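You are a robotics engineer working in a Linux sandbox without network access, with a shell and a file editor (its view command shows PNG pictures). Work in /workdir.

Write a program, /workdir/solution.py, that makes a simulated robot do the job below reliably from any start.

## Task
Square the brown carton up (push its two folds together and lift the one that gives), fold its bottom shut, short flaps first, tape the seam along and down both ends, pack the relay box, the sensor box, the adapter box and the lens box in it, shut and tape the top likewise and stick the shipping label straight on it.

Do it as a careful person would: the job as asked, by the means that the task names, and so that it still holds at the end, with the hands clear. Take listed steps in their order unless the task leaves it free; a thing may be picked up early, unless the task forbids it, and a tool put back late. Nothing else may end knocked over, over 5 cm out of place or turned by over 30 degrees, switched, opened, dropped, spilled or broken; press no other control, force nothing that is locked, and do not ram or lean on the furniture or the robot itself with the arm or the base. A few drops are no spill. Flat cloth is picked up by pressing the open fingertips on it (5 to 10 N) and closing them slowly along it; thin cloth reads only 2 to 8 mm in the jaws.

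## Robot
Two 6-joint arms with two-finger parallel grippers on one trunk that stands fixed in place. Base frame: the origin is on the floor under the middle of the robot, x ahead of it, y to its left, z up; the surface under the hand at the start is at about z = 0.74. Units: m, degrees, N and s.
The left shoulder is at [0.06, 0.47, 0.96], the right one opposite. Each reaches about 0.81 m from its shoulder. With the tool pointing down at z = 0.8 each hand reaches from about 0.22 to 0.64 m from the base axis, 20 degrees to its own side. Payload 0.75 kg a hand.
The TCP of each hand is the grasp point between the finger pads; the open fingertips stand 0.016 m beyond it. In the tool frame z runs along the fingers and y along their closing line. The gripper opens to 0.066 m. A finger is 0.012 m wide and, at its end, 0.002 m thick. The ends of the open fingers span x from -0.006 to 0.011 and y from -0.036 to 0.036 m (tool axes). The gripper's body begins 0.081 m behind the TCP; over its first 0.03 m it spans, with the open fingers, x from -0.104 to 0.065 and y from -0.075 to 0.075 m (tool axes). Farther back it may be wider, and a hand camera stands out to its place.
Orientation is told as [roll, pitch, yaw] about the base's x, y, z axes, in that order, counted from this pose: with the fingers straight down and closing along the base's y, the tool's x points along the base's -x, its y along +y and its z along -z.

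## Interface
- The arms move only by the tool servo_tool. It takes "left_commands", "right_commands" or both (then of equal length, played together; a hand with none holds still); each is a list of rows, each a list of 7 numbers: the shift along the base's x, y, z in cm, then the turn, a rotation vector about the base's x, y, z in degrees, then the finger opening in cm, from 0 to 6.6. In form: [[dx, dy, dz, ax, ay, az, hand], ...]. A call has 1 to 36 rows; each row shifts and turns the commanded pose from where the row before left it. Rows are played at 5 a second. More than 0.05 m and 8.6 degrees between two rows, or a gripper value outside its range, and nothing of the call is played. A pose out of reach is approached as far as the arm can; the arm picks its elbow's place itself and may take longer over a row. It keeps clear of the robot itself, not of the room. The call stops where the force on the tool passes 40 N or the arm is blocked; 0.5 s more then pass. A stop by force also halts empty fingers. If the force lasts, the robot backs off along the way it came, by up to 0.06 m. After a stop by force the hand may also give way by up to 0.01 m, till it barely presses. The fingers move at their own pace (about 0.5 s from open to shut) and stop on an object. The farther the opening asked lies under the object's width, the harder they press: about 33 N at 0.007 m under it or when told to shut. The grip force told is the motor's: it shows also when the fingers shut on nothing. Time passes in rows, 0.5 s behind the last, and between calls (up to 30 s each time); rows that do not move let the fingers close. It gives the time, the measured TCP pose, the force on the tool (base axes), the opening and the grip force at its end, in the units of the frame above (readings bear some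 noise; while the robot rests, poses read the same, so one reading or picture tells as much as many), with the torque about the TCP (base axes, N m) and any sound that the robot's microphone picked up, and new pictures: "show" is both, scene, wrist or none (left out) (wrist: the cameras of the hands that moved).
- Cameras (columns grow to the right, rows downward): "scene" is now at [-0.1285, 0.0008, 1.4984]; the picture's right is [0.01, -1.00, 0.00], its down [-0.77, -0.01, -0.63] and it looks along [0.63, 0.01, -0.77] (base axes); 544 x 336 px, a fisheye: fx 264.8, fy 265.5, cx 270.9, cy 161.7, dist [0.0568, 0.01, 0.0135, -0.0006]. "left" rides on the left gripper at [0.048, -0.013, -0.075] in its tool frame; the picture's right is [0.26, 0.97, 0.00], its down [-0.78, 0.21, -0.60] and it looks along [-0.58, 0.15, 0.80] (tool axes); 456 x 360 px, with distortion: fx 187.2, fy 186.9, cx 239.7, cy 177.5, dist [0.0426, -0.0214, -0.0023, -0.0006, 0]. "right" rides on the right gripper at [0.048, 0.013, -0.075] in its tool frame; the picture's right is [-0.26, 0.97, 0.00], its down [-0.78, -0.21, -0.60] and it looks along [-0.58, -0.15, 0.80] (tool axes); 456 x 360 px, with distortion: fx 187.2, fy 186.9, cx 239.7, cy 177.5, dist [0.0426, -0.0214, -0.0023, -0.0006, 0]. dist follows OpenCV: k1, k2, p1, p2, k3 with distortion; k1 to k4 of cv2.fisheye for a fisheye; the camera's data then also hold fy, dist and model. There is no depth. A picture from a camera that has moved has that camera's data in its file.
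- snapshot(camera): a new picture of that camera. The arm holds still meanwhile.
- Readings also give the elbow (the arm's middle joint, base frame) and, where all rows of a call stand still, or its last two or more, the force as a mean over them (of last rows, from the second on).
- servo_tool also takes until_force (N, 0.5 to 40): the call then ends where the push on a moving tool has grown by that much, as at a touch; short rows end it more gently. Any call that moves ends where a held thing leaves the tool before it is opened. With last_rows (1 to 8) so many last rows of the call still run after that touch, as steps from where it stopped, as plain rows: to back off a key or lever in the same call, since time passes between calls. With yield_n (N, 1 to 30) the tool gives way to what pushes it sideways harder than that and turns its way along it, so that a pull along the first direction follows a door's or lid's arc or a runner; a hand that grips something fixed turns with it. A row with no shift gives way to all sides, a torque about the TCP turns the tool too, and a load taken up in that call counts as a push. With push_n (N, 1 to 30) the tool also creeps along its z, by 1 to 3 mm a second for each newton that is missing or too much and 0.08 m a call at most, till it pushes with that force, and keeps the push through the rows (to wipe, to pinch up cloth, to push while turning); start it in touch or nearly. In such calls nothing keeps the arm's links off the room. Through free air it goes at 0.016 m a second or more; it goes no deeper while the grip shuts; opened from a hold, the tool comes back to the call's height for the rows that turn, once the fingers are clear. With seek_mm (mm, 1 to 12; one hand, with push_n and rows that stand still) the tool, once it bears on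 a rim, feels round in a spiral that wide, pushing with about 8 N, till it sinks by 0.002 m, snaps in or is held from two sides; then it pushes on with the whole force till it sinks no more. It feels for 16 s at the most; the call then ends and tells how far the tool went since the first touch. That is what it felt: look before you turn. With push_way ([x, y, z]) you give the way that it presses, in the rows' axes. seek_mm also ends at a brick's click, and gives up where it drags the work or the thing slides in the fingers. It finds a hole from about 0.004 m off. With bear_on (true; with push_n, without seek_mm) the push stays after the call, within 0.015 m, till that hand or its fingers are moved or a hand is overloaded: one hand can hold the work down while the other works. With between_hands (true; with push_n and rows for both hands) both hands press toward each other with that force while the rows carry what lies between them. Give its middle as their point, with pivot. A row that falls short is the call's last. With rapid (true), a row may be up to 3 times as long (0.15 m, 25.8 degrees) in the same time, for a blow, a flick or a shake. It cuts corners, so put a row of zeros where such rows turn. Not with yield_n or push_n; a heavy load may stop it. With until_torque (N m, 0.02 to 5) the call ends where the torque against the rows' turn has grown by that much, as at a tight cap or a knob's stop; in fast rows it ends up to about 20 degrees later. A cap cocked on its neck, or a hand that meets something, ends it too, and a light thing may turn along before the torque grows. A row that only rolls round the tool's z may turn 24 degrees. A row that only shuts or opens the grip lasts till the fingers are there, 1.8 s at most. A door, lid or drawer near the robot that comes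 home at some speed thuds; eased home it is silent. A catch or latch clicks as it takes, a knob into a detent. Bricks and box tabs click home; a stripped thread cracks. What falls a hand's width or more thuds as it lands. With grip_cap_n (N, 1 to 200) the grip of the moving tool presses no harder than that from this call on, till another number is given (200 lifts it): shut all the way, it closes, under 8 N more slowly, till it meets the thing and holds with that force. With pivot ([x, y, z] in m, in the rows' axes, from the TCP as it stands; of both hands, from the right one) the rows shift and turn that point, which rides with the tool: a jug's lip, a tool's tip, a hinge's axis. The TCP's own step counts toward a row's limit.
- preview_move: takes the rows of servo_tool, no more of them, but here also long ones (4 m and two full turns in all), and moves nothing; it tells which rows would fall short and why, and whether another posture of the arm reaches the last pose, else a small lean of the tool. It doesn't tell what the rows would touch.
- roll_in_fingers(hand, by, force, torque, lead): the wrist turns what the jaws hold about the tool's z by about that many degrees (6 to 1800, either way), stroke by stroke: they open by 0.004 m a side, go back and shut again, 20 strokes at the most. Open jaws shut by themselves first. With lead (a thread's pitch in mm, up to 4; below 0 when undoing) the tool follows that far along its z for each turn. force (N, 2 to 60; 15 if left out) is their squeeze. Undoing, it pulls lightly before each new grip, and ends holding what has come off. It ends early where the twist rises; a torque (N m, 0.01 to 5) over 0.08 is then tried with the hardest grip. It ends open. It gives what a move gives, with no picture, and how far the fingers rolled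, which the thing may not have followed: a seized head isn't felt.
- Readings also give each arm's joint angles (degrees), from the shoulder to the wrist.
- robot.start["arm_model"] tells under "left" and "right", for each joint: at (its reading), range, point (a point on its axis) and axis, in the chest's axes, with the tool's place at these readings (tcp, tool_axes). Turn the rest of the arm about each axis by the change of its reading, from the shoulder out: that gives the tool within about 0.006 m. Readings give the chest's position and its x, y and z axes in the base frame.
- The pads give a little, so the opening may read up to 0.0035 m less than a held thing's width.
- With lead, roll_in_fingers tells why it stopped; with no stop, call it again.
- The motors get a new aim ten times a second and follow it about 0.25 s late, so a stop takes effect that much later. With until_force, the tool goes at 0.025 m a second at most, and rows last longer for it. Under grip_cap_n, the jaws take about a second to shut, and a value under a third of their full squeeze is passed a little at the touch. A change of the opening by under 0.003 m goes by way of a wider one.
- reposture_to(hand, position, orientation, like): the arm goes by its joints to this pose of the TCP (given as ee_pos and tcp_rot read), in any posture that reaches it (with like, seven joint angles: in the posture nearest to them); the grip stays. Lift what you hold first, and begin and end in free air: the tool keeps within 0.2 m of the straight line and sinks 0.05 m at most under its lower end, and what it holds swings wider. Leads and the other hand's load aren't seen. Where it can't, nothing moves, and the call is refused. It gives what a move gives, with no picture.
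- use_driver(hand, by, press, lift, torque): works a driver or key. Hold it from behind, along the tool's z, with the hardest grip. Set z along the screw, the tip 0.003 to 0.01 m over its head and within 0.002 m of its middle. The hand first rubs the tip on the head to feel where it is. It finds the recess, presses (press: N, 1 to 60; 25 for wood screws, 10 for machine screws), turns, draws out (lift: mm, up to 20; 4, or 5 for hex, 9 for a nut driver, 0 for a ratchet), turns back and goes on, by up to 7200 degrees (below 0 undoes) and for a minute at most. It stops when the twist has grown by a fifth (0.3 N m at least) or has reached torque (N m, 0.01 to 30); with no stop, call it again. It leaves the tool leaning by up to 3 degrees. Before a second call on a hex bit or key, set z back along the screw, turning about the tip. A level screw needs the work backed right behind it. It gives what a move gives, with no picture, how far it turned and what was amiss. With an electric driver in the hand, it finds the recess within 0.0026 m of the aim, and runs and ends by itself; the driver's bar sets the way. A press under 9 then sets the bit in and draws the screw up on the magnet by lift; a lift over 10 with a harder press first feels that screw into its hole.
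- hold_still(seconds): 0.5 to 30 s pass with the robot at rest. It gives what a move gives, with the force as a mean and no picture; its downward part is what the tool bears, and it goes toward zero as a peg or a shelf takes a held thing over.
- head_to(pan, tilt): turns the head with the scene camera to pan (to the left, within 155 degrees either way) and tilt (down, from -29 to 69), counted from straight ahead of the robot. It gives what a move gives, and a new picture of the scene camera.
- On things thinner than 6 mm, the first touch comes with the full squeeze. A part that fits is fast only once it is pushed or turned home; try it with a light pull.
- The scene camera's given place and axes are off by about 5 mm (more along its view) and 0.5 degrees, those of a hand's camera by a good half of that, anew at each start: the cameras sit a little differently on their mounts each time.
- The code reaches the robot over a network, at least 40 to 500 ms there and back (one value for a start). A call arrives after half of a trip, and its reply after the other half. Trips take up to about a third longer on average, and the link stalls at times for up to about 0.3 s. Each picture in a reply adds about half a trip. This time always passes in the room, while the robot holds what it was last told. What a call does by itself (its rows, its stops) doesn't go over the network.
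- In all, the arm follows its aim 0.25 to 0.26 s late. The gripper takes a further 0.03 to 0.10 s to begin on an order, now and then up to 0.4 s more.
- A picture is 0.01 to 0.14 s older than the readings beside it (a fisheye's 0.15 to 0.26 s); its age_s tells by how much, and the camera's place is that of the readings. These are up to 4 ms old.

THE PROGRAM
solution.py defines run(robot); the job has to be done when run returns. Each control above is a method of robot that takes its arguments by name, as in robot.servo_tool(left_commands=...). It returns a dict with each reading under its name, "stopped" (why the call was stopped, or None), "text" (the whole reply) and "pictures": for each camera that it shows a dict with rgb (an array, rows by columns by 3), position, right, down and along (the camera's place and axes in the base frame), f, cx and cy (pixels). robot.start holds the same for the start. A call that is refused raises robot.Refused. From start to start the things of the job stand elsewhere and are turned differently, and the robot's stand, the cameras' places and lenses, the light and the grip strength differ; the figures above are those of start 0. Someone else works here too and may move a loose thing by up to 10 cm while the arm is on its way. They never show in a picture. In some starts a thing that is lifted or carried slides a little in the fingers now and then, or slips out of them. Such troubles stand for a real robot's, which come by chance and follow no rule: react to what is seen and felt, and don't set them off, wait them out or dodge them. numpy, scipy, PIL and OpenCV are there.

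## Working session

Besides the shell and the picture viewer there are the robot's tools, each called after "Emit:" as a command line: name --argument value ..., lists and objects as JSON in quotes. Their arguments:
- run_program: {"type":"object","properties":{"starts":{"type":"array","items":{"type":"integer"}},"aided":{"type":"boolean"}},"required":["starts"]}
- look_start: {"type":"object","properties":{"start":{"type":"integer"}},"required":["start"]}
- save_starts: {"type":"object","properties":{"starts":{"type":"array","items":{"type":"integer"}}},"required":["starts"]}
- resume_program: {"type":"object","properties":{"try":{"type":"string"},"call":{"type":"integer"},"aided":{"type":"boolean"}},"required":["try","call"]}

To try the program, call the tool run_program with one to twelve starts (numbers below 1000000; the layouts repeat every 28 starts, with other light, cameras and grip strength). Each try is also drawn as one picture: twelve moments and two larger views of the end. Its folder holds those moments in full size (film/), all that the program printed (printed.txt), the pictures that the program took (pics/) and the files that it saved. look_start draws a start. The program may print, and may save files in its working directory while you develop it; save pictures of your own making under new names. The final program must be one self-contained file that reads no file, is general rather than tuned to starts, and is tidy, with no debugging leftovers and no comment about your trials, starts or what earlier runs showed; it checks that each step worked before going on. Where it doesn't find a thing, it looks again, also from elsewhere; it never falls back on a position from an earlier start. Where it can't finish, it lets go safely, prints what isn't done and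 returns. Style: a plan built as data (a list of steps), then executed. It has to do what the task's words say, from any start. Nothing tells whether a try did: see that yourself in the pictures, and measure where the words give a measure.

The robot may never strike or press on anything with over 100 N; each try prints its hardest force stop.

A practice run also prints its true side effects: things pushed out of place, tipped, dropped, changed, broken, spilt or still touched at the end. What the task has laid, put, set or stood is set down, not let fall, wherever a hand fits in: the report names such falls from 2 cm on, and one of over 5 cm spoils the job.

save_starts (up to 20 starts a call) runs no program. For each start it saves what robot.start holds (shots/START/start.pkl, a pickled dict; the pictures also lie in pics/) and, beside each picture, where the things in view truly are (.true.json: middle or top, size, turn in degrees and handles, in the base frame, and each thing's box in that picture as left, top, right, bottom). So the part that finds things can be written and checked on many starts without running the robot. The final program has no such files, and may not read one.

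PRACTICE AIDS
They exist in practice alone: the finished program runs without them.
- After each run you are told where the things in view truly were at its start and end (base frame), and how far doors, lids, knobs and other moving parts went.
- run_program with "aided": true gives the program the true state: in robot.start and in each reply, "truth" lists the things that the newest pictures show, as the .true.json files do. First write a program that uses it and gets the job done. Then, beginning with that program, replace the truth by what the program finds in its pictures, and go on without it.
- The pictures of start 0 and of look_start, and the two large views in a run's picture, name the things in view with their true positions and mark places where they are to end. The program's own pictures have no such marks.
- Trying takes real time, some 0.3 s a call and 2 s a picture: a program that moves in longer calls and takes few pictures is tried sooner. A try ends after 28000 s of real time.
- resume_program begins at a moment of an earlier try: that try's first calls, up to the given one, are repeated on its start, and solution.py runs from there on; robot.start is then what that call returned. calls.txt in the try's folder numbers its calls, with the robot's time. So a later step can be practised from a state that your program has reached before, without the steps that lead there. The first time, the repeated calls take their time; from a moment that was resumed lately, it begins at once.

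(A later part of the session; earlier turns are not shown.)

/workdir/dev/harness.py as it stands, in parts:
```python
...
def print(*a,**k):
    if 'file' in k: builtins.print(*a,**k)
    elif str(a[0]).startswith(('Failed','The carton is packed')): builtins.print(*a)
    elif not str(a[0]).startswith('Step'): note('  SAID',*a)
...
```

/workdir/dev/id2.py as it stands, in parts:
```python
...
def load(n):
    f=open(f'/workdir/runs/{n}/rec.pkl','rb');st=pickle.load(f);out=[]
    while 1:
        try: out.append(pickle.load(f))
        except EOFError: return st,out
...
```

```bash
cd /workdir && cat src/f_carton.py
```

```text
# ---------------------------------------------------------------- squaring and turning the carton

def fingertips(T, hand, y, z, lean):
    """The pose in which a hand, leaning outward, has the inner edge of its fingertips at a point beside T."""
    out = Y * SIDE[hand]
    return T @ pose([0, y, z], axes(-Z * cos(lean) - out * sin(lean), x=out)) @ pose([0.0085, 0, 0])


def hover_over_flat(job, T, y):
    for hand in HANDS:
        job.travel(hand, fingertips(T, hand, y * SIDE[hand], 0.08, 20), grip=0.028)


def squaring_cost(job, places):
    """How ill each place suits the flat carton: it should be near, with room for it and for the fingers."""
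    points = [(x, y * HALF_FLAT, 0.005) for x in np.linspace(-0.125, 0.125, 13) for y in (-1, 1)]
    points += [(x, y, 0.005) for y in np.linspace(-HALF_FLAT, HALF_FLAT, 13) for x in (-0.126, 0.126)]
    for hand, lean in (("left", 14), ("right", 32)):
        T = fingertips(np.eye(4), hand, SIDE[hand] * (HALF_FLAT + 0.006), 0.017 * sin(lean), lean)
        points += list(at(T, finger_corners(0.028)))
    spots = np.array([at(T, points) for T in places])
    gaps = np.min([thing.distance(spots) for thing in job.things if thing is not job.carton], 0).min(1)
    x, y, yaw = np.array([(*T[:2, 3], yaw_of(T)) for T in places]).T
    return 10 * np.maximum(0, 0.008 - gaps) + 0.7 * abs(x - 0.385) + 0.5 * abs(y + 0.05) + 0.002 * abs(yaw)


def slide_flat(job):
    """Slides the flat carton under the fingertips of both hands to where there is room at its folds."""
    def touch(T, up, force=0, **more):
        return leg(left=fingertips(T, "left", 0.1, 0.014 + up, 20), right=fingertips(T, "right", -0.1, 0.016 + up, 20),
                   left_push=-force * Z, right_push=-force * Z, **more)

    places = [level(*place) for place in itertools.product(np.arange(0.345, 0.42, 0.01), np.arange(-0.16, 0, 0.004),
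                                                           range(-12, 13, 4))]
    costs = squaring_cost(job, places)
    goal = aim = places[np.argmin(costs)]
    for _ in range(3):
        if squaring_cost(job, [job.carton.T])[0] < costs.min() + 0.025:
            return
        start = job.approach(job.carton, lambda T: hover_over_flat(job, T, 0.1))
        job.go(touch(start, 0.012), touch(start, 0, 3, rows=3),
               *[touch(between(start, aim, s), 0, 3, step=0.01) for s in (0.25, 0.5, 0.75, 1)],
               touch(aim, 0, rows=2), touch(aim, 0.06))
        short = goal[:3, 3] - job.find(job.carton)[:3, 3]
        aim = shifted(goal, np.clip(short, -0.004, 0.004))
    expect(near(job.carton.T, goal, 0.02, 8), "the flat carton does not slide")


def at_folds(T, angle, leans, force=0, gap=0.0, up=0.0, slid=0.0, radius=WIDTH, step=0.008, rows=1):
    """A leg that takes the fingertips to the two folds of the carton, opened by an angle and slid to the right.

    While the carton is flat they rest on the table, so the lean of a hand sets the height at which it meets its fold.
    As the left wall rises, the left hand climbs it, to keep its body off the wall's top.
    """
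    left, right = (0.017 * sin(lean) - 0.001 + up for lean in leans)
    climb = np.interp(angle, [35, 60, 85], [0, 0.004, 0.03])
    if angle > 2:
        right = CARD + radius * sin(angle) + up
    if leans[1] < 25:
        right = max(right, 0.0095)
    down = 2 * Z * (force > 0)
    inward = slid + climb * cos(angle) / sin(angle)
    return leg(step, rows, left=fingertips(T, "left", HALF_FLAT + gap - inward, left + climb, leans[0]),
               right=fingertips(T, "right", HALF_FLAT - LENGTH - slid - radius * cos(angle) - gap, right, leans[1]),
               left_push=-force * T[:3, 1] - down * (angle < 25),
               right_push=force * T[:3, 1] - down * (angle <= 2 and leans[1] >= 25))


def has_opened(job, T, angle, closer):
    """Whether the carton has opened, after its right fold was lifted for this angle and the hands came closer.

    It may instead have slipped down, or have tipped up as a whole; then its folds are as far apart as before.
    """
    view, counts = job.look("scene"), []
    for opening, lifted in ((2, 0), (2, 1), (angle / 2, 1), (angle, 1)):
        tilt = lifted * (angle - opening) * WIDTH / (LENGTH + WIDTH)
        frame = pose(HALF_FLAT * Y, rot(X, -tilt)) @ pose(-HALF_FLAT * Y)
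        counts.append(locate(view, flat_carton(opening, frame), T, 0.012, 3).count)
    note("opening", counts, round(closer, 4), truth("c left wall", "now"))  #D
    return max(counts[2:]) > max(counts[0], counts[1] * (closer < 0.0065))


def inner_edge(arm, T):
    """Where the inner edge of a hand's fingertips is, from T."""
    return at(inv(T) @ arm.now, [-0.0085, 0, 0])


def span(job, T):
    return inner_edge(job.left, T)[1] - inner_edge(job.right, T)[1]


def open_flat(job, lean, force):
    """Pushes the two folds together and lifts the right one. Gives the carton's pose if it gave, else lowers it."""
    slide_flat(job)
    T, leans = job.approach(job.carton, lambda T: hover_over_flat(job, T, HALF_FLAT)), (12, lean)
    try:
        job.go(at_folds(T, 2, leans, gap=0.006, up=0.03, step=0.03), at_folds(T, 2, leans, gap=0.006, step=0.01),
               at_folds(T, 2, leans, gap=0.003, rows=2), at_folds(T, 2, leans, force, rows=4))
        grips(job, T)  #D
        flat = span(job, T)
        job.go(at_folds(T, 6, leans, force, step=0.004), at_folds(T, 11, leans, force, radius=0.149, step=0.004),
               at_folds(T, 22, (12, min(lean, 24)), force - 2, radius=0.149))
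        grips(job, T)  #D
        if has_opened(job, T, 22, flat - span(job, T)):
            return T
        job.go(at_folds(T, 3, leans, force / 2))
    except Trouble as trouble:
        print(f"The folds could not be pushed together: {trouble}.")
    job.go(at_folds(T, 2, leans, gap=0.005, up=0.002, rows=2), at_folds(T, 2, leans, gap=0.005, up=0.07, step=0.03))
    job.find(job.carton)
    return None


# The swing of the walls: their angle, the hands' leans, their force, the share of the slide, the right hand's radius.
SWING = [(31, (14, 20), 8, 0, 0.148), (40, (18, 20), 6, 0.1, 0.149), (50, (24, 18), 4, 0.4, 0.15),
         (60, (30, 15), 3, 0.7, 0.151), (70, (37, 12), 3, 1, 0.151), (80, (44, 10), 2, 1, 0.149),
         (86, (46, 10), 2, 1, 0.144), (93, (48, 10), 1, 1, 0.141)]


def take_up_again(job):
    """Puts the fingertips back to the folds of a carton that has fallen back half open. Gives its pose."""
    carton, opening = job.carton, job.carton.opening

    def hover(T):
        for hand in HANDS:
            job.travel(hand, at_folds(T, opening, (14, 20), gap=0.012, up=0.06)[hand], grip=0.028)

    T = job.approach(carton, hover)
    job.insist(at_folds(T, opening, (14, 20), gap=0.008, step=0.015), at_folds(T, opening, (14, 20), 7, rows=4))
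    return T


def find_opening(job):
    """Looks how far the walls have stayed up."""
    job.park(*HANDS)
    carton, view = job.carton, job.look("scene")
    fits = {opening: locate(view, flat_carton(opening), carton.T, 0.1, 15) for opening in (2, 12, 20, 28, 36, 46, 58)}
    carton.opening = max(fits, key=lambda opening: fits[opening].count * fits[opening].quality)
    carton.T, carton.shape = fits[carton.opening].T, flat_carton(carton.opening)
    note("opening found", carton.opening, show(carton.T), flaps_now())  #D


def swing_upright(job, T, slide):
    """Raises the walls between both hands, till the right fingertips bear down in the notch of the upper fold."""
    def swing(entries, higher=0.0):
        for angle, leans, force, share, radius in entries:
            job.insist(at_folds(T, angle, leans, force, slid=share * slide, radius=radius + higher * (angle < 83)))
            grips(job, T)  #D

    low = [entry for entry in SWING[:3] if entry[0] > job.carton.opening]
    job.carton.opening = 90
    swing(low)
    for higher in (0, 0.0015, 0.003):
        swing(SWING[3:], higher)
        if inner_edge(job.right, T)[2] > WIDTH:
            return
        note("NOT SEATED")  #D
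        swing(SWING[-2:2:-1])
    swing(SWING[2::-1])
    raise Trouble("the fingers slip off the upper fold")


def square_up(job):
    """Opens the flat carton and swings its walls past upright, so that they stay square."""
    carton = job.carton
    if carton.opening > 2:
        find_opening(job)
    if carton.opening > 2:
        T = take_up_again(job)
    else:
        ways = ((31, 13.5), (30, 12.5), (33, 13), (28, 14), (15, 14), (34, 12), (18, 12), (31, 15))
        T = next((T for T in (open_flat(job, *way) for way in ways) if T is not None), None)
        expect(T is not None, "the fold does not give")
        job.middle = T[1, 3]
    slide = np.clip(0.08 + T[1, 3] - job.middle, 0, 0.11)

    def fold(angle, radius):
        return fingertips(T, "right", HALF_FLAT - LENGTH - slide - radius * cos(angle), CARD + radius * sin(angle), 10)

    swing_upright(job, T, slide)
    left = job.left.goal
    job.go(leg(left=shifted(left, T[:3, :3] @ [0, 0.06, 0.05])), leg(left=shifted(left, T[:3, :3] @ [0, 0.13, 0.17])))
    job.look("scene"); note("  93:", flaps_now())  #D
    for angles in ((100, 110), (120, 130, 134)):
        job.insist(*[leg(0.008, right=fold(angle, 0.142)) for angle in angles])
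    job.wait(10)
    job.go(*[leg(0.015, right=fold(angle, 0.146)) for angle in (130, 120, 110, 100, 90)], leg(right=fold(90, 0.2)))
    shape = carton_shape(ON_SIDE, STRAIGHT, STRAIGHT)
    fit = locate(job.look("scene"), shape, T @ pose([0, HALF_FLAT - LENGTH / 2 - slide, 0]), 0.03, 8, on_table(lean=5))
    seen(carton, fit); note("  lean", round(fit.lean, 1))  #D
    expect(fit.quality > 0.6 and abs(fit.lean) < 14, "the carton does not stay square")
    carton.T = fit.T
    carton.become(ON_SIDE, STRAIGHT, STRAIGHT)


def carry(job, goal, angle, hold, closing, tilts, lifts, stage):
    """Squeezes the carton between both hands at its short walls, turns it away from the robot and sets it down.

    The hands hold at a point of its tube's axis, their fingers closing along the given line.
    They tilt against the turn, so that the wrists can follow. The carton ends in the given stage.
    """
    carton, stance = job.carton, job.carton.stance[:3, :3]
    corners = np.vstack([body.corners for body in carton_shape(np.eye(4), carton.lower, carton.upper)])

    def hands(start, s, lift, gap):
        T = between(start, goal, s) @ pose(R=rot(Y, angle * s) @ stance)
        T[2, 3] += TABLE + lift - at(T, corners)[:, 2].min()
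        tilt, aims = np.interp(s, [0, 1], tilts), {}
        for hand, side in SIDE.items():
            R = axes(rot(closing, tilt * side) @ (-side * Y), y=closing * side)
            edge = 0.006 * R[:, 0] * np.sign(R[1, 0] * side) * min(1, abs(tilt) / 5)
            aims[hand] = T @ pose(hold + side * (HALF_LENGTH + max(gap, -0.001)) * Y + edge, R)
            aims[hand + "_push"] = -side * T[:3, 1] * (9.5 if gap < 0 else 0)
        return aims

    def hover(T):
        for hand, grip in (("left", 0.045), ("right", 0)):
            job.travel(hand, shifted(hands(T, 0, 0, 0.03)[hand], 0.08 * Z), grip=grip)

    T = job.approach(carton, hover)
    job.go(leg(**hands(T, 0, 0, 0.025)), leg(0.01, **hands(T, 0, 0, 0.003)), leg(rows=4, **hands(T, 0, 0, -1)))
    shares = np.linspace(0, 1, max(angle // 10, 8) + 1)
    job.go(*[leg(0.015 if s == 0 else 0.03, **hands(T, s, np.interp(s, [0, 0.5, 1], lifts), -1)) for s in shares])
    carton.T = goal
    carton.become(*stage)
    with contextlib.suppress(Stopped):
        job.go(leg(0.015, **hands(T, 1, min(0.008, lifts[2]), -1)), leg(0.005, **hands(T, 1, -0.001, -1)))
    job.insist(leg(rows=3, **hands(T, 1, 0, 0.004)), leg(**hands(T, 1, 0.01, 0.035)), leg(**hands(T, 1, 0.12, 0.05)))


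def set_straight(job, goal):
    """Shifts the standing carton to its place, if it is well off it."""
    carton = job.carton
    for _ in range(2):
        if near(job.find(carton), goal, 0.02, 8):
            return
        note("SET STRAIGHT")  #D
        carry(job, goal, 0, 0.033 * Z, X, (68, 68), (0.002,) * 3, (carton.stance, carton.lower, carton.upper))
    expect(near(job.find(carton), goal, 0.03, 12), "the carton does not come to its place")


def stand_bottom_up(job, place):
    if job.carton.stance is ON_SIDE:
        carry(job, place, 90, -0.015 * Z, Z, (30, 0), (0.015, 0.015, 0.015), (ON_FLAPS, STRAIGHT, STRAIGHT))
    job.find(job.carton)


def turn_upright(job, place):
    if job.carton.stance is ON_FLAPS:
        carry(job, place, 180, -0.028 * Z, X, (42, -42), (0.03, 0.08, 0.03), (UPRIGHT, SHUT, STRAIGHT))
    set_straight(job, place)


# ---------------------------------------------------------------- the flaps

def on_flap(hinge, angle, radius, off):
    """A point off the outside of a flap that has turned inward by an angle about a hinge, given from the middle."""
    out = unit(hinge * np.array([1, 1, 0]))
    return hinge + radius * (Z * cos(angle) - out * sin(angle)) + off * (out * cos(angle) + Z * sin(angle))


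def reached(job, within, *hands):
    return all(near(job.arms[hand].now, job.arms[hand].goal, within, 8) for hand in hands)


def spread_long_flaps(job, start=0):
    """Bends both long flaps outward, from this angle at the most, so that they leave room for a hand."""
    def hands(angle, off, up=0.0):
        return {hand: job.carton.hinges @ pose([0, side * start / 1500, up])
                @ pose(on_flap(-side * WIDTH / 2 * X, angle, 0.052, off), axes([0, -0.55 * side, -0.83], x=-side * Y))
                for hand, side in SIDE.items()}

    def hover(_):
        for hand in HANDS:
            job.travel(hand, hands(start, -0.022, 0.09)[hand], grip=0)

    job.approach(job.carton, hover)
    job.go(leg(**hands(start, -0.022)), leg(0.008, **hands(start, -0.0055)),
           *[leg(**hands(angle, -0.0055)) for angle in np.arange(start - 9.4, -76, -9.4)])
    expect(reached(job, 0.025, *HANDS), "the long flaps do not bend outward")
    job.go(leg(**hands(-50, -0.0055)), leg(**hands(-25, -0.015)), leg(**hands(-20, -0.03)),
           leg(**hands(-20, -0.03, 0.08)))
    job.carton.flaps(-30, job.carton.upper[1])
    job.park(*HANDS)
    job.find(job.carton)


def fold_short_flaps(job, beyond):
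    """Bends both short flaps in, well past level, and holds them so that they stay nearly shut."""
    def hands(angle, off=0.0055, up=0.0):
        lean = np.interp(angle, [0, 90, beyond], [25, 15, 3])
        return {hand: job.carton.hinges @ pose(on_flap(side * LENGTH / 2 * Y - CARD * Z, angle, 0.036, off) + up * Z,
                                               rot(X, -side * lean) @ DOWN) for hand, side in SIDE.items()}

    def hover(_):
        for hand in HANDS:
            job.travel(hand, hands(0, 0.035, 0.06)[hand], grip=0)

    job.approach(job.carton, hover)
    job.go(leg(**hands(0, 0.03)), leg(0.01, **hands(0, 0.008)), *[leg(**hands(a)) for a in range(10, 91, 10)],
           *[leg(**hands(angle, 0.004)) for angle in np.linspace(90, beyond, 7)[1:]])
    expect(reached(job, 0.02, *HANDS), "the short flaps do not bend in")
    job.wait(6)
    job.go(*[leg(**hands(angle)) for angle in (beyond - 20, 105, 90)], leg(**hands(90, 0.11)))
    job.carton.flaps(job.carton.upper[0], 76)


def over_seam(carton, y, up):
    """The pose in which the left hand has one finger over each long flap."""
    turn = min(0, 8 - wrap(yaw_of(carton.T), 180))
    return carton.top @ pose([0, y, up], rot(Z, turn) @ rot(X, -42) @ rot(Z, -90) @ DOWN)


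def steady(job, y):
    """The left hand holds the long flaps, and the carton, down."""
    carton = job.carton
    job.go(leg(left=over_seam(carton, y, 0.05), left_grip=OPEN), leg(left=over_seam(carton, y, 0.01)),
           leg(rows=3, left=over_seam(carton, y, 0.004), left_push=-8 * Z))
    job.left.carry(carton)


def fold_long_flaps(job):
    """Shuts the long flaps over the short ones; the left hand ends holding them down.

    The right hand keeps the short flaps down while the left pinches the far flap and rolls it in.
    Then the right pushes the near flap shut, which takes the far one along.
    """
    carton = job.carton
    if job.left.holds is carton:
        job.find(carton)
        return
    if carton.upper[0] > 0:
        spread_long_flaps(job, 47)
    rest = carton.upper[0]

    def pinch(angle, y=0.087):
        return carton.hinges @ pose([WIDTH / 2, y, 0], rot(Y, -angle)) @ pose([CARD / 2, 0, 0.052], axes(-Y, x=Z))

    def holder(z, x=-0.008):
        return carton.hinges @ pose([x, 0, z], DOWN)

    def pusher(angle, off=None, up=0.0, tilt=None):
        tilt = np.interp(angle, [-30, 0, 50, 90], [6, 27, 35, 28]) if tilt is None else tilt
        point = on_flap(-WIDTH / 2 * X, angle, 0.06 - 0.013 * angle / 90, off or 0.008 - 0.003 * angle / 90)
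        hand = pose(0.031 * X, rot(X, 35) @ rot(Z, 90) @ DOWN)
        return carton.hinges @ pose(point + [0, 0.035, up], rot(Y, -tilt)) @ hand

    def hover(_):
        job.travel("left", shifted(pinch(rest, 0.17), 0.01 * Z), grip=0.05)
        job.travel("right", within_reach(job.right, holder(0.11)), grip=OPEN)

    job.approach(carton, hover)
    job.go(leg(left=pinch(rest, 0.15), right=holder(0.085)), leg(left=pinch(rest), right=holder(0.03)),
           leg(0.01, right=holder(-0.018)), leg(rows=4, left_grip=0))
    expect(0.001 < job.left.gap < 0.008, "the far flap is not between the fingers")
    carton.flaps(25, carton.upper[1])
    job.insist(*[leg(rows=2 if a == rest else 1, left=pinch(a), left_push=-4 * Z) for a in np.linspace(rest, 54, 11)])
    job.insist(leg(rows=3, right=holder(-0.012, -0.01), right_grip=0.035), leg(0.02, right=holder(0.05, -0.018)),
               leg(right=within_reach(job.right, holder(0.095, -0.022))))
    job.go(leg(right=pusher(rest, 0.025, 0.05), right_grip=0.06, left=pinch(66), left_push=-4 * Z),
           leg(right=pusher(rest, 0.025)))
    job.insist(leg(0.01, right=pusher(rest)), *[leg(right=pusher(angle)) for angle in np.linspace(rest, 90, 12)[1:]])
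    job.go(leg(rows=2, left_grip=0.012, left_push=0 * Z), leg(0.015, left=pinch(66, 0.14)),
           leg(right=pusher(90, tilt=0), right_push=-6 * Z))
    expect(reached(job, 0.018, "right"), "the long flaps do not shut")
    job.go(leg(left=shifted(job.left.goal, 0.04 * Z), left_grip=OPEN))
    steady(job, 0.085)
    carton.flaps(*SHUT)
    note("  steady", np.round(apart(job.left.now, job.left.goal), 4))  #D
    job.go(leg(right=shifted(job.right.goal, 0.08 * Z - 0.06 * Y)))
    job.park("right")
    job.find(carton)
```

```bash
cd /workdir && cat src/h_pack.py src/c_vision.py
```

```text
# ---------------------------------------------------------------- packing

# Each box's row in the carton (near or far) and its place along the row.
SLOTS = {"relay": (-1, -0.04), "sensor": (1, -0.044), "adapter": (1, 0.052), "lens": (-1, 0.054)}


def on_box(name):
    """The pose of the left hand on a box."""
    return pose([0.006 * (SLOTS[name][1] > 0), 0, BOXES[name][2] - 0.014], rot(Y, 9) @ DOWN)


def in_slot(job, name):
    """The pose of that hand when the box rests in its slot, leaning toward the middle so that the fingers have room."""
    (row, y), width = SLOTS[name], BOXES[name][1]
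    box = turned(level(row * (0.01 + width / 2), y, -90 * np.sign(y), 0), np.array([row * 0.01, 0, 0]), Y, -row * 13)
    return job.carton.T @ pose([0, 0, 2 * CARD]) @ box @ on_box(name)


def grasp_for(job, name, place, spare):
    """How to take a box up at a place, with so much room and reach to spare; none if there is no such way."""
    arm, box, found = job.left, job.boxes[name], []
    roll = arm.posture(in_slot(job, name))[0][5]
    for turn in (0, 180):
        grasp = pose(R=rot(Z, turn)) @ on_box(name)
        q, miss = arm.posture(place @ grasp)
        balls = arm.balls(q, OPEN)
        gap = min((thing.distance(balls[:, :3]) - balls[:, 3]).min() for thing in job.things if thing is not box)
        if miss < 0.001 and min(gap, 0.598 - arm.stretch(place @ grasp), (170 - abs(q[5])) / 1000) > spare:
            found.append((abs(q[5] - roll), turn, grasp))
    return min(found)[2] if found else None


def free_place(job, name):
    """A place from which a box can be taken up, near the robot, with a free way to it and little turning."""
    box = job.boxes[name]
    others, askew = [thing for thing in job.things if thing is not box], wrap(yaw_of(box.T), 180)

    def cost(place):
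        way = np.linspace(box.T[:3, 3], place[:3, 3], 12) + 0.02 * Z
        gaps = np.min([thing.distance(way) for thing in others], 0)
        tight = np.maximum(0, np.minimum(0.055, gaps[0]) - gaps).max() + max(0, 0.075 - gaps[-1])
        return 20 * tight + place[0, 3] + abs(place[1, 3] - 0.195) + 0.0005 * max(30, apart(box.T, place)[1])

    places = [level(x, y, yaw_of(box.T) - share * askew)
              for x in np.arange(0.34, 0.55, 0.02) for y in np.arange(0.13, 0.22, 0.02) for share in (1, 0.5, 0)]
    place = next((T for T in sorted(places, key=cost) if grasp_for(job, name, T, 0.012) is not None), None)
    expect(place is not None, f"there is no free place for the {name} box")
    return place


def stroke(job, name, goal, roll, leans):
    """The poses in which the fingertips, side by side on a box and a little behind its middle, draw it to a goal."""
    start = job.boxes[name].T
    back = 0.005 * unit(start[:3, 3] - goal[:3, 3] + 1e-6 * X)
    return [shifted(between(start, goal, share), back)
            @ pose((BOXES[name][2] + 0.005 * abs(sin(lean))) * Z, rot(Z, roll) @ rot(Y, lean) @ DOWN)
            for share, lean in zip(np.linspace(0, 1, len(leans)), leans)]


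def best_stroke(job, name, goal):
    """The roll and the leans of the hand that leave the arm most room on such a stroke.

    The pads bear only up to a lean of 45 degrees.
    """
    arm, box, ways = job.left, job.boxes[name], []

    def room(end, roll, lean):
        T = shifted(stroke(job, name, goal, roll, (lean, lean))[end], 0.02 * Z)
        if arm.stretch(T) > 0.6:
            return -1, lean
        q, miss = arm.posture(T)
        if miss > 0.001 or abs(q[5]) > 160:
            return -1, lean
        strain = 0.0002 * abs(lean) + max(0, arm.stretch(T) - 0.575)
        return min(0.04, job.clearance("left", q, box)) - strain, lean

    def can_follow(way):
        poses = stroke(job, name, goal, *way)
        q = arm.posture(poses[0])[0]
        for T in poses:
            q, miss = arm.ik(T, q)
            if miss > 0.001 or job.clearance("left", q, box) < 0.005:
                return False
        return True

    for roll in range(0, 360, 30):
        rooms, leans = zip(*[max(room(end, roll, lean) for lean in range(-40, 41, 8)) for end in (0, 1)])
        ways.append((min(rooms), roll, np.linspace(*leans, 9)))
    note("  ways", [(round(float(w[0]), 3), w[1], int(w[2][0]), int(w[2][-1])) for w in sorted(ways, reverse=True) if w[0] > 0 and can_follow(w[1:])][:3])  #D
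    ways = [way for least, *way in sorted(ways, reverse=True) if least > 0]
    expect(ways, f"the {name} box is out of reach")
    return next(filter(can_follow, ways), ways[0])


def draw_near(job, name):
    """Draws a box that cannot be taken up where it stands, under the fingertips, to a place that is free and near."""
    arm, box, goal, way = job.left, job.boxes[name], None, None

    def hover(_):
        nonlocal goal, way
        goal = free_place(job, name)
        way = best_stroke(job, name, goal)
        first = stroke(job, name, goal, *way)[0]
        job.travel("left", within_reach(arm, shifted(first, 0.08 * Z)), grip=0.028)
        job.go(leg(left=within_reach(arm, shifted(first, 0.035 * Z), 0.6)))

    job.approach(box, hover, "scene", "left")
    poses = stroke(job, name, goal, *way)
    note("  draw", show(box.T), show(goal))  #D
    job.go(leg(left=shifted(poses[0], 0.015 * Z)), leg(rows=4, left=poses[0], left_push=-6 * Z),
           *[leg(0.015, left=T, left_push=-6 * Z) for T in poses[1:]],
           leg(rows=3, left=shifted(poses[-1], 0.004 * Z)), leg(left=shifted(poses[-1], 0.08 * Z)))
    box.T = goal
    job.find(box, "scene", "left")


def bring_in_reach(job, name):
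    """Draws a box near till it can be taken up, and gives the grasp for that."""
    box = job.boxes[name]
    for _ in range(3):
        if grasp_for(job, name, box.T, 0.003) is None:
            draw_near(job, name)
    grasp = grasp_for(job, name, box.T, 0.003)
    expect(grasp is not None, f"the {name} box cannot be brought within reach")
    return grasp


def clear_the_way(job, name):
    """Draws a box near at once, so that it is not in the way of another."""
    job.find(job.boxes[name])
    for _ in range(3):
        if apart(job.boxes[name].T, free_place(job, name))[0] > 0.045:
            draw_near(job, name)


def has_box(job, name):
    return job.left.holds is job.boxes[name] and abs(job.left.gap - BOXES[name][1]) < 0.006


def take_box(job, name):
    arm, box, (length, width, _, _), grasp = job.left, job.boxes[name], BOXES[name], None

    def hover(_):
        nonlocal grasp
        grasp = bring_in_reach(job, name)
        job.travel("left", within_reach(arm, shifted(box.T @ grasp, 0.09 * Z)), grip=OPEN)
        job.go(leg(left=within_reach(arm, shifted(box.T @ grasp, 0.05 * Z), 0.603)))

    arm.carry()
    job.find(box)
    T = job.approach(box, hover, "scene", "left") @ grasp
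    arm.trim(0.001)
    job.go(leg(left=within_reach(arm, shifted(T, 0.045 * Z), 0.603)), leg(0.015, left=T),
           leg(rows=4, left_grip=width - 0.012))
    expect(abs(arm.gap - width) < 0.006, f"the {name} box was missed")
    job.taken_at[name] = T
    arm.carry(box, [[x * length / 4, 0, 0, width / 2 + 0.005] for x in (-1, 1)])
    job.go(leg(left=within_reach(arm, shifted(T, 0.05 * Z), 0.603)), leg(left=within_reach(arm, shifted(T, 0.2 * Z))))
    expect(has_box(job, name), f"the {name} box has slipped out")


def put_box_back(job, name):
    arm, T = job.left, job.taken_at[name]
    job.travel("left", within_reach(arm, shifted(T, 0.1 * Z)))
    job.go(leg(left=within_reach(arm, shifted(T, 0.03 * Z), 0.603)), leg(0.01, left=T), leg(rows=3, left_grip=OPEN))
    arm.carry()


def over_slot(job, name, up=0.2):
    """The pose of the left hand this far above a box's slot; the higher it is, the nearer to the carton's middle."""
    inward = np.interp(up, [0, 0.035, 0.1, 0.2], [0, 0.002, 0.008, 0.012]) * -SLOTS[name][0]
    limit = np.interp(up, [0.035, 0.1, 0.2], [0.65, 0.6, 0.59])
    return within_reach(job.left, shifted(in_slot(job, name), up * Z + inward * job.carton.T[:3, 0]), limit)


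def is_packed(job, name):
    job.travel("left", over_slot(job, name))
    floor = job.carton.T @ pose([0, 0, 2 * CARD])
    fit = locate(job.look("left"), job.boxes[name].shape, floor, 0.08, 90, behind=None)
    note("  packed", show(inv(floor) @ fit.T), round(fit.quality, 2), truth(name + " box", "centre"))  #D
    return fit.quality > 0.6


def set_box_down(job, name):
    def down(up, step=0.03):
        return leg(step, left=over_slot(job, name, up))

    job.find(job.carton)
    job.approach(job.carton, lambda _: job.travel("left", over_slot(job, name)))
    in_hand(job, name)  #D
    expect(has_box(job, name), f"the {name} box has slipped out")
    job.go(down(0.1), down(0.035), down(0.001, 0.008))
    expect(reached(job, 0.012, "left"), f"the {name} box does not go down in its slot")
    job.left.carry()
    job.go(leg(rows=3, left_grip=BOXES[name][1] + 0.006), down(0.035, 0.015), down(0.1), down(0.2))


def pack(job, name):
    """Takes a box up with the left hand and sets it down in its slot."""
    if has_box(job, name):
        set_box_down(job, name)
    elif name not in job.taken_at or not is_packed(job, name):
        take_box(job, name)
        set_box_down(job, name)
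    expect(is_packed(job, name), f"the {name} box is not in the carton")
    job.things.remove(job.boxes[name])


# ---------------------------------------------------------------- pictures

# Hue, its half width, and the least saturation and brightness, once the table reads white.
COLOURS = {"card": (35, 14, 0.2, 0.1), "roll": (33, 14, 0.36, 0.1), "yellow": (49, 10, 0.3, 0.12),
           "green": (130, 35, 0.2, 0.1), "red": (2, 14, 0.3, 0.12), "blue": (228, 25, 0.25, 0.1)}


def ramp(values, middle, half_width):
    return np.clip(0.5 + (values - middle) / (2 * half_width), 0, 1).astype(np.float32)


def sample(image, pixels):
    if not pixels.size:
        return np.zeros(pixels.shape[:-1] + image.shape[2:])
    flat = np.clip(pixels, -1e3, 1e4).astype(np.float32).reshape(-1, pixels.shape[-2], 2)
    parts = [cv2.remap(image, flat[k:k + 30000], None, cv2.INTER_LINEAR) for k in range(0, len(flat), 30000)]
    return np.concatenate(parts).reshape(pixels.shape[:-1] + image.shape[2:])


class View:
    """A picture with its camera. T is the camera's pose: right, down, along, place."""

    def __init__(self, picture):
        self.rgb = np.asarray(picture["rgb"], np.float32)
        self.fisheye = picture["model"] == "fisheye"
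        self.dist = np.array(picture["dist"], float)
        self.focal, self.centre = np.array([picture["f"], picture["fy"]]), np.array([picture["cx"], picture["cy"]])
        self.T = pose(picture["position"], axes(picture["along"], x=np.array(picture["right"])))
        self.hue = self.saturation = self.value = None
        self.maps = {}

    def project(self, points, T=None):
        x, y, z = np.moveaxis(at(inv(self.T if T is None else T), points), -1, 0)
        d = self.dist
        if self.fisheye:
            r = np.hypot(x, y) + 1e-12
            t = np.arctan2(r, z)
            k = t * (1 + d[0] * t ** 2 + d[1] * t ** 4 + d[2] * t ** 6 + d[3] * t ** 8) / r
            u, v = x * k, y * k
        else:
            z = np.maximum(z, np.hypot(x, y) / 2 + 1e-9)
            x, y = x / z, y / z
            r2 = x * x + y * y
            k = 1 + d[0] * np.minimum(r2, 2.5) + d[1] * np.minimum(r2, 2.5) ** 2 + d[4] * np.minimum(r2, 2.5) ** 3
            u = x * k + 2 * d[2] * x * y + d[3] * (r2 + 2 * x * x)
            v = y * k + 2 * d[3] * x * y + d[2] * (r2 + 2 * y * y)
        return np.stack([u, v], -1) * self.focal + self.centre

    def table_colour(self):
        """The colour of the bare table in this picture, and so the camera's white."""
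        spots = np.stack(np.meshgrid(np.arange(0.28, 0.7, 0.005), np.arange(-0.42, 0.25, 0.005), TABLE), -1)
        colours = sample(self.rgb, self.project(spots.reshape(-1, 3)))
        top = colours.max(1)
        grey = colours[(colours.min(1) > 0.72 * top) & (top > 90)]
        expect(len(grey) > 50, "the table is not in view")
        unclipped = grey[grey.max(1) < 250]
        tint = np.median(unit(unclipped if len(unclipped) > 50 else grey), 0)
        return tint / tint.max() * np.percentile(grey.max(1), 75)

    def balance(self, white):
        even = (self.rgb / white).astype(np.float32)
        self.hue, self.saturation, self.value = cv2.split(cv2.cvtColor(even, cv2.COLOR_RGB2HSV))

    def map(self, colour):
        """How much each pixel has this colour, from 0 to 1."""
        if colour not in self.maps:
            grey = 1 - ramp(self.saturation, 0.2, 0.06)
            if colour == "light":
                share = grey * (0.6 + 0.4 * ramp(self.value, 0.36, 0.08)) * ramp(self.value, 0.14, 0.04)
            elif colour == "white":
                share = grey * ramp(self.value, 0.75, 0.1)
            elif colour == "bright":
                share = np.maximum(ramp(self.value, 0.36, 0.08), ramp(self.saturation * self.value, 0.08, 0.03))
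            else:
                hue, width, saturation, value = COLOURS[colour]
                share = ((1 - ramp(np.abs(wrap(self.hue - hue)), width, 4))
                         * ramp(self.saturation, saturation, 0.06) * ramp(self.value, value, 0.04))
            self.maps[colour] = cv2.GaussianBlur(share, (0, 0), 0.6)
        return self.maps[colour]


class Rim:
    """Points on the outline that a shape, a list of prisms, shows to a camera.

    The outline is that against a background of the colour named behind. With none named,
    it is the outline of each coloured part against whatever else.
    """

    def __init__(self, shape, T, view, spacing=3.0, behind="light"):
        eye = at(inv(T), view.T[:3, 3])
        self.view, self.behind = view, behind
        points, ways, colours = [], [], []
        for body in shape:
            for a, b in body.edges if body.colour else ():
                pixel = np.linalg.norm(a - eye) / view.focal[0]
                count = int(np.linalg.norm(b - a) / pixel / spacing + 0.7)
                points += [a + (b - a) * (k + 0.5) / count for k in range(count)]
                ways += [b - a] * count
                colours += [body.colour] * count
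        points, ways, colours = np.array(points), unit(ways), np.array(colours)
        across = unit(np.cross(ways, points - eye)) * np.linalg.norm(points - eye, axis=1)[:, None] / view.focal[0]

        def covered(*offsets):
            depths = np.array([[body.depth(eye, points + o * across) for body in shape] for o in offsets]).min(0)
            alike = np.array([(colours == body.colour) | bool(behind) for body in shape])
            return np.any((depths < 0.97) | (alike & np.isfinite(depths)), 0)

        left, right = covered(-2, -0.05), covered(2, 0.05)
        keep = left != right
        self.points, self.colours = points[keep], colours[keep]
        self.ways = (ways * np.where(right, -1, 1)[:, None])[keep]

    def pixels(self, T, camera=None):
        """Where the points are in the picture, and the way out of the shape there."""
        spots = self.view.project(self.points @ np.swapaxes(T[..., :3, :3], -1, -2) + T[..., None, :3, 3], camera)
        ahead = (self.points + 0.001 * self.ways) @ np.swapaxes(T[..., :3, :3], -1, -2) + T[..., None, :3, 3]
        along = self.view.project(ahead, camera) - spots + 1e-9
        return spots, unit(along[..., ::-1] * [1, -1])

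    def own_colour(self, pixels):
        """How much the picture has each point's colour at its pixels; the points run along the last axis but one."""
        shares = [sample(self.view.map(colour), pixels) * (self.colours == colour) for colour in set(self.colours)]
        return sum(shares, np.zeros(pixels.shape[:-1]))

    def background(self, pixels):
        return sample(self.view.map(self.behind), pixels) if self.behind else 1 - self.own_colour(pixels)

    def shown(self, T):
        """Which points have no black thing, such as an arm, on or beside them."""
        spots, out = self.pixels(T)
        return sample(self.view.map("bright"), spots + np.array([-2, 2])[:, None, None] * out).min(0) > 0.5

    def score(self, poses, gap):
        """For each pose, the part of the outline that has the shape inside it and the background outside."""
        spots, out = self.pixels(poses)
        inner, outer = spots - gap * out, spots + gap * out
        inside, outside = self.own_colour(inner), self.background(outer)
        return np.mean(inside * outside - 0.3 * self.own_colour(outer), -1)

    def edges(self, T, reach, camera=None):
        """Finds the edge of the shape within reach pixels of each point: which points, where, and its normal."""
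        spots, out = self.pixels(T, camera)
        offsets = np.arange(-reach - 2, reach + 2.1, 0.5)
        line = spots + offsets[:, None, None] * out
        inside, outside = self.own_colour(line), self.background(line)
        rgb = sample(self.view.rgb, line)
        slope = np.linalg.norm(rgb[5:-3] - rgb[3:-5], axis=-1)
        fitting = np.maximum(inside[:-8], inside[2:-6]) * np.maximum(outside[8:], outside[6:-2])
        offsets = offsets[4:-4, None]
        best, each = np.argmax(fitting * slope / (1 + (offsets / reach) ** 2), 0), np.arange(len(spots))
        weights = np.maximum(slope - 0.5 * slope[best, each], 0) * (np.abs(offsets - offsets[best, 0]) < 1.3) + 1e-9
        found = fitting[best, each] > 0.35
        place = spots + out * (np.sum(weights * offsets, 0) / weights.sum(0))[:, None]
        return found, place[found], out[found]

    def misses(self, edges, T, camera=None):
        found, place, out = edges
        return np.sum((place - self.view.project(at(T, self.points[found]), camera)) * out, 1)


def improve(misses, x, spread, scale):
    """Robust Gauss-Newton steps on misses in pixels; spread is how far each unknown is expected to lie from 0."""
    spread, free = np.array(spread, float), np.flatnonzero(spread)
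    now = misses(x)
    J = np.column_stack([(misses(x + 0.01 * spread * (np.arange(len(x)) == k)) - now) / 0.01 for k in free])
    step, scaled = np.zeros(len(free)), x[free] / spread[free]
    for _ in range(5):
        weights = 0.5 / (1 + ((now + J @ step) / scale) ** 2) / max(1.0, scale) ** 2
        step = -np.linalg.solve(J.T @ (J * weights[:, None]) + np.eye(len(free)), J.T @ (weights * now) + scaled)
    x = x.copy()
    x[free] += step * spread[free]
    return x


def nudge(x):
    """The pose given by a shift and a rotation vector; two more numbers, if given, skew y along x and along z."""
    T = pose(x[:3], from_rotvec(x[3:6]))
    if len(x) > 6:
        T[:3, 0] += T[:3, 1] * np.radians(x[6])
        T[:3, 2] += T[:3, 1] * np.radians(x[7])
    return T


def on_table(shift=0.02, turn=10.0, skew=0.0, lean=0.0):
    """The freedom of a thing that rests on the table, as a spread for fit."""
    return [shift, shift, 0, 0, 0, turn, skew, lean]


class Fit:
    """The pose T near a guess at which a shape's outline lies on the edges in the pictures.

    Its quality is the part of the outline, as far as nothing dark hides it, that does so.
    """

    def __init__(self, views, shape, guess, spread, reach=4, behind="light", pivot=np.zeros(3)):
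        def moved(x):
            return guess @ pose(pivot) @ nudge(x) @ pose(-pivot)

        x, spread = np.zeros(9), [*spread, 0.3]
        for reach in [reach * 0.6 ** k for k in range(8) if reach * 0.6 ** k > 3] + [3, 2.5, 2]:
            self.rims = [Rim(shape, moved(x), view, 2.0, behind) for view in views]
            self.edges = [rim.edges(moved(x), reach) for rim in self.rims]
            x = improve(lambda v: self.misses(moved(v)) - v[8], x, spread, max(0.5, reach / 3))
        self.T, self.lean = moved(x[:6]), x[7]
        self.count = int(np.sum(np.abs(self.misses(moved(x)) - x[8]) < 0.9))
        shown = sum(np.sum(found | rim.shown(moved(x))) for rim, (found, _, _) in zip(self.rims, self.edges))
        self.quality = self.count / max(shown, 0.4 * sum(len(rim.points) for rim in self.rims), 1)
        self.x, self.full = x, moved(x)  #D

    def misses(self, T):
        return np.concatenate([rim.misses(edges, T) for rim, edges in zip(self.rims, self.edges)])


def search(view, shape, centre, shift, turn, behind="light"):
    """The few poses on a grid about a level pose at which a shape suits the picture best."""
    pixel = np.linalg.norm(centre[:3, 3] - view.T[:3, 3]) / view.focal[0]
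    size = max(np.linalg.norm(body.corners[:, :2], axis=1).max() for body in shape)
    step = max(2 * pixel, min(shift / 12, size / 6))
    steps = np.arange(-round(shift / step), round(shift / step) + 1) * step
    shifts = np.stack(np.meshgrid(steps, steps, 0.0), -1).reshape(-1, 3)
    count, found = round(np.radians(turn) * size / step), []
    for angle in np.arange(-count, count + 1) * np.degrees(step / size):
        T = centre @ pose(R=rot(Z, angle))
        poses = np.repeat(T[None], len(shifts), 0)
        poses[:, :3, 3] += shifts
        scores = Rim(shape, T, view, size / pixel / 6, behind).score(poses, 0.7 * step / pixel)
        found += [(scores[k], poses[k]) for k in np.argsort(-scores)[:2]]
    return [T for _, T in sorted(found, key=lambda entry: -entry[0])[:4]], 1.5 * step / pixel + 1


def locate(view, shape, centre, shift, turn, spread=on_table(), behind="light"):
    """Searches for a shape and fits it."""
    guesses, reach = search(view, shape, centre, shift, turn, behind)
    return max((Fit([view], shape, T, spread, reach, behind) for T in guesses), key=lambda fit: fit.quality)
```

```bash
cd /workdir && ls shots | tr '\n' ' '; ls shots/12 shots/12/pics; python3 - <<'E'
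import json,glob
for s in (12,22):
    f=glob.glob(f'/workdir/shots/{s}/**/*scene*.true.json',recursive=True)[0]
    d=json.load(open(f))
    d=d if isinstance(d,list) else d.get('things',d)
    print(s)
    for t in d:
        print('  ',{k:v for k,v in t.items() if k not in('box','handles')})
E
cat dev/dry.py | head -80
```

```text
0 1 10 11 12 13 14 15 16 17 18 19 2 20 21 22 23 24 25 26 27 3 4 5 6 7 8 9 shots/12:
pics
start.pkl

shots/12/pics:
000_left.json
000_left.png
000_left.true.json
000_right.json
000_right.png
000_right.true.json
000_scene.json
000_scene.png
000_scene.true.json
12
   {'name': 'brown carton', 'centre': [0.385, -0.096, 0.742], 'size': [0.21, 0.101, 0.004], 'yaw': -55.0, 'tilt': 0, 'foot_top_z': [0.74, 0.744]}
   {'name': 'relay box', 'centre': [0.464, 0.136, 0.755], 'size': [0.1, 0.056, 0.03], 'yaw': -4.0, 'tilt': 0, 'foot_top_z': [0.74, 0.77]}
   {'name': 'brown carton inside', 'top': [0.348, -0.122, 0.819], 'size': [0.198, 0.138], 'yaw': -55.0}
   {'name': 'sensor box', 'centre': [0.312, 0.078, 0.756], 'size': [0.095, 0.05, 0.032], 'yaw': -1.0, 'tilt': 0, 'foot_top_z': [0.74, 0.772]}
   {'name': 'adapter box', 'centre': [0.636, -0.066, 0.757], 'size': [0.075, 0.054, 0.034], 'yaw': -63.0, 'tilt': 0, 'foot_top_z': [0.74, 0.774]}
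   {'name': 'lens box', 'centre': [0.568, 0.128, 0.762], 'size': [0.06, 0.048, 0.045], 'yaw': 20.0, 'tilt': 0, 'foot_top_z': [0.74, 0.785]}
   {'name': 'shipping label', 'centre': [0.654, -0.202, 0.815], 'size': [0.076, 0.114, 0.0], 'yaw': -83.0, 'tilt': 0, 'foot_top_z': [0.814, 0.816]}
   {'name': 'brown carton back bottom flap', 'centre': [0.398, -0.27, 0.751], 'moves': 'turns', 'axis': [0.57, -0.82, 0.0], 'pivot': [0.429, -0.248, 0.751], 'now': 0.0, 'shut_open': [90.0, 0.0]}
   {'name': 'brown carton front bottom flap', 'centre': [0.312, -0.147, 0.742], 'moves': 'turns', 'axis': [-0.57, 0.82, 0.0], 'pivot': [0.343, -0.125, 0.742], 'now': 0.0, 'shut_open': [90.0, 0.0]}
   {'name': 'brown carton back wall', 'centre': [0.471, -0.219, 0.751], 'moves': 'turns', 'axis': [-0.82, -0.57, 0.0], 'pivot': [0.53, -0.306, 0.749], 'now': 178.0, 'shut_open': [90.0, 0.0]}
   {'name': 'brown carton left bottom flap', 'centre': [0.298, -0.12, 0.748], 'moves': 'turns', 'axis': [0.57, -0.82, 0.03], 'pivot': [0.329, -0.098, 0.748], 'now': 0.0, 'shut_open': [90.0, 0.0]}
   {'name': 'brown carton left wall', 'centre': [0.368, -0.072, 0.748], 'moves': 'turns', 'axis': [-0.82, -0.57, 0.0], 'pivot': [0.411, -0.133, 0.749], 'now': 2.0, 'shut_open': [90.0, 0.0]}
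   {'name': 'brown carton back top flap', 'centre': [0.544, -0.169, 0.751], 'moves': 'turns', 'axis': [-0.57, 0.82, 0.0], 'pivot': [0.512, -0.191, 0.751], 'now': 0.0, 'shut_open': [90.0, 0.0]}
   {'name': 'brown carton front top flap', 'centre': [0.458, -0.046, 0.742], 'moves': 'turns', 'axis': [0.57, -0.82, 0.0], 'pivot': [0.427, -0.067, 0.742], 'now': 0.0, 'shut_open': [90.0, 0.0]}
   {'name': 'brown carton left top flap', 'centre': [0.438, -0.023, 0.748], 'moves': 'turns', 'axis': [-0.57, 0.82, -0.03], 'pivot': [0.406, -0.045, 0.748], 'now': 0.0, 'shut_open': [90.0, 0.0]}
   {'name': 'red tape gun', 'centre': [0.496, -0.387, 0.769], 'size': [0.307, 0.125, 0.058], 'yaw': 4.0, 'tilt': 0, 'foot_top_z': [0.74, 0.798]}
22
   {'name': 'brown carton', 'centre': [0.41, 0.03, 0.742], 'size': [0.21, 0.101, 0.004], 'yaw': -90.0, 'tilt': 0, 'foot_top_z': [0.74, 0.743]}
   {'name': 'relay box', 'centre': [0.47, 0.22, 0.755], 'size': [0.1, 0.056, 0.03], 'yaw': 3.0, 'tilt': 0, 'foot_top_z': [0.74, 0.77]}
   {'name': 'brown carton inside', 'top': [0.365, 0.03, 0.818], 'size': [0.198, 0.138], 'yaw': -90.0}
   {'name': 'sensor box', 'centre': [0.335, 0.22, 0.756], 'size': [0.095, 0.05, 0.032], 'yaw': -2.0, 'tilt': 0, 'foot_top_z': [0.74, 0.772]}
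   {'name': 'adapter box', 'centre': [0.605, 0.08, 0.757], 'size': [0.075, 0.054, 0.034], 'yaw': -86.0, 'tilt': 0, 'foot_top_z': [0.74, 0.774]}
   {'name': 'lens box', 'centre': [0.595, 0.21, 0.762], 'size': [0.06, 0.048, 0.045], 'yaw': -5.0, 'tilt': 0, 'foot_top_z': [0.74, 0.785]}
   {'name': 'shipping label', 'centre': [0.635, -0.115, 0.815], 'size': [0.076, 0.114, 0.0], 'yaw': -90.0, 'tilt': 0, 'foot_top_z': [0.814, 0.816]}
   {'name': 'brown carton back bottom flap', 'centre': [0.321, -0.12, 0.751], 'moves': 'turns', 'axis': [0.0, -1.0, 0.0], 'pivot': [0.359, -0.12, 0.751], 'now': 0.0, 'shut_open': [90.0, 0.0]}
   {'name': 'brown carton back wall', 'centre': [0.41, -0.12, 0.751], 'moves': 'turns', 'axis': [-1.0, 0.0, 0.0], 'pivot': [0.41, -0.225, 0.749], 'now': 178.0, 'shut_open': [90.0, 0.0]}
   {'name': 'brown carton front bottom flap', 'centre': [0.321, 0.03, 0.742], 'moves': 'turns', 'axis': [0.0, 1.0, 0.0], 'pivot': [0.359, 0.03, 0.742], 'now': 0.0, 'shut_open': [90.0, 0.0]}
   {'name': 'brown carton left bottom flap', 'centre': [0.325, 0.06, 0.748], 'moves': 'turns', 'axis': [0.0, -1.0, 0.03], 'pivot': [0.363, 0.06, 0.748], 'now': 0.0, 'shut_open': [90.0, 0.0]}
   {'name': 'brown carton back top flap', 'centre': [0.499, -0.12, 0.751], 'moves': 'turns', 'axis': [0.0, 1.0, 0.0], 'pivot': [0.461, -0.12, 0.751], 'now': 0.0, 'shut_open': [90.0, 0.0]}
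   {'name': 'brown carton left wall', 'centre': [0.41, 0.06, 0.748], 'moves': 'turns', 'axis': [-1.0, 0.0, 0.0], 'pivot': [0.41, -0.015, 0.749], 'now': 2.0, 'shut_open': [90.0, 0.0]}
   {'name': 'brown carton front top flap', 'centre': [0.499, 0.03, 0.742], 'moves': 'turns', 'axis': [0.0, -1.0, 0.0], 'pivot': [0.461, 0.03, 0.742], 'now': 0.0, 'shut_open': [90.0, 0.0]}
   {'name': 'brown carton left top flap', 'centre': [0.495, 0.06, 0.748], 'moves': 'turns', 'axis': [0.0, 1.0, -0.03], 'pivot': [0.457, 0.06, 0.748], 'now': 0.0, 'shut_open': [90.0, 0.0]}
   {'name': 'red tape gun', 'centre': [0.459, -0.313, 0.769], 'size': [0.307, 0.125, 0.058], 'yaw': 5.0, 'tilt': 0, 'foot_top_z': [0.74, 0.798]}
"""dry run of solution.py with a perfect robot and no vision"""
import os,sys,pickle,json,numpy as np
D='/tmp/dry%d'%os.getpid();os.makedirs(D,exist_ok=True);os.chdir(D)
G={};exec(compile(open('/workdir/solution.py').read(),'/workdir/solution.py','exec'),G);globals().update(G)
ST=(sys.argv[1:] or [22])[0]
NOISE=float((sys.argv[2:] or [0])[0]);RNG=np.random.default_rng(int(ST));RIG=[];_i=Rig.__init__
def init(s,r): RIG.append(s);_i(s,r)
Rig.__init__=init
TR={}
for c in('scene','left','right'):
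    for t in json.load(open(f'/workdir/shots/{ST}/pics/000_{c}.true.json'))['things']: TR.setdefault(t['name'],t)
def find(s,thing,*c):
    if thing not in s.things:
        t=TR.get({'tape gun':'red tape gun','label':'shipping label','carton':'brown carton'}.get(thing.name,thing.name))
        if t:
            T=level(*t['centre'][:2],t['yaw']+90*(thing.name in('label','carton')),thing.T[2,3])
            thing.T=T@pose({'carton':[0,-.075,0],'tape gun':[.1415,-.0495,0]}.get(thing.name,[0,0,0]))
        s.things.append(thing)
    elif thing.name=='carton' and thing.stance is None and len(s.things)>1: pl=[level(x,y,0) for x in(.36,.385) for y in np.arange(-.16,0,.004)];thing.T=pl[np.argmin(squaring_cost(s,pl))]
    elif thing.name=='carton' and NOISE: thing.T=thing.T@level(*RNG.uniform(-1,1,3)*[.012,.012,5]*NOISE,0)
    return thing.T
Job.find=find;Job.approach=lambda s,t,h,*c:(h(t.T),t.T)[1]
G['adjust']=lambda *a:1
G['expect']=lambda ok,w: ok or ('reach' in w and note('EXPECT',w))
G['check_gun']=lambda job:0;G['inner_edge']=lambda a,T:[0,0,1];G['has_gun']=lambda j:j.right.holds is j.gun;G['sample']=lambda im,p:np.zeros(len(p));G['tape_seen']=G['flaps_seen']=G['seen']=G['in_hand']=G['packed']=lambda *a:0;G['has_box']=lambda j,n:j.left.holds is j.boxes[n];G['has_opened']=lambda *a:1
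class FF:
    def __init__(s,v,sh,T,*a,**k): s.T=T;s.quality=1;s.count=1;s.lean=0
G['Fit']=G['locate']=FF
Rig.heard=lambda s,w:True
class Fake:
    Refused=KeyError
    def __init__(s): s.start=pickle.load(open('/workdir/shots/%s/start.pkl'%ST,'rb'));s.t=0
    def __getattr__(s,name):
        def call(**kw):
            s.t+=.8+.2*len(kw.get('left_commands') or kw.get('right_commands') or [])+kw.get('seconds',0)
            r=dict(stopped=None,text='',pictures=s.start['pictures'],clock=s.t)
            for h,A in RIG[0].arms.items():
                q=A.aim-A.offset;T=A.fk(q)@pose(-TIP)
                r[h+'_ee_pos']=T[:3,3];r[h+'_tcp_rot']=Rotation.from_matrix(T[:3,:3]@DOWN).as_euler('xyz',degrees=True);r[h+'_joint angles']=np.insert(q,2,0);r[h+'_finger_gap']=A.grip
            return r
        return call
class V: share=lambda *a:0;saturation=0;project=lambda s,p:p
Rig.look=lambda s,c:V()
try: G['run'](Fake())
finally: sys.stdout.write(''.join(l for l in open('log.txt') if not any(k in l for k in(' wall ',' tape [',' press ',' middle ','grips'))))
```

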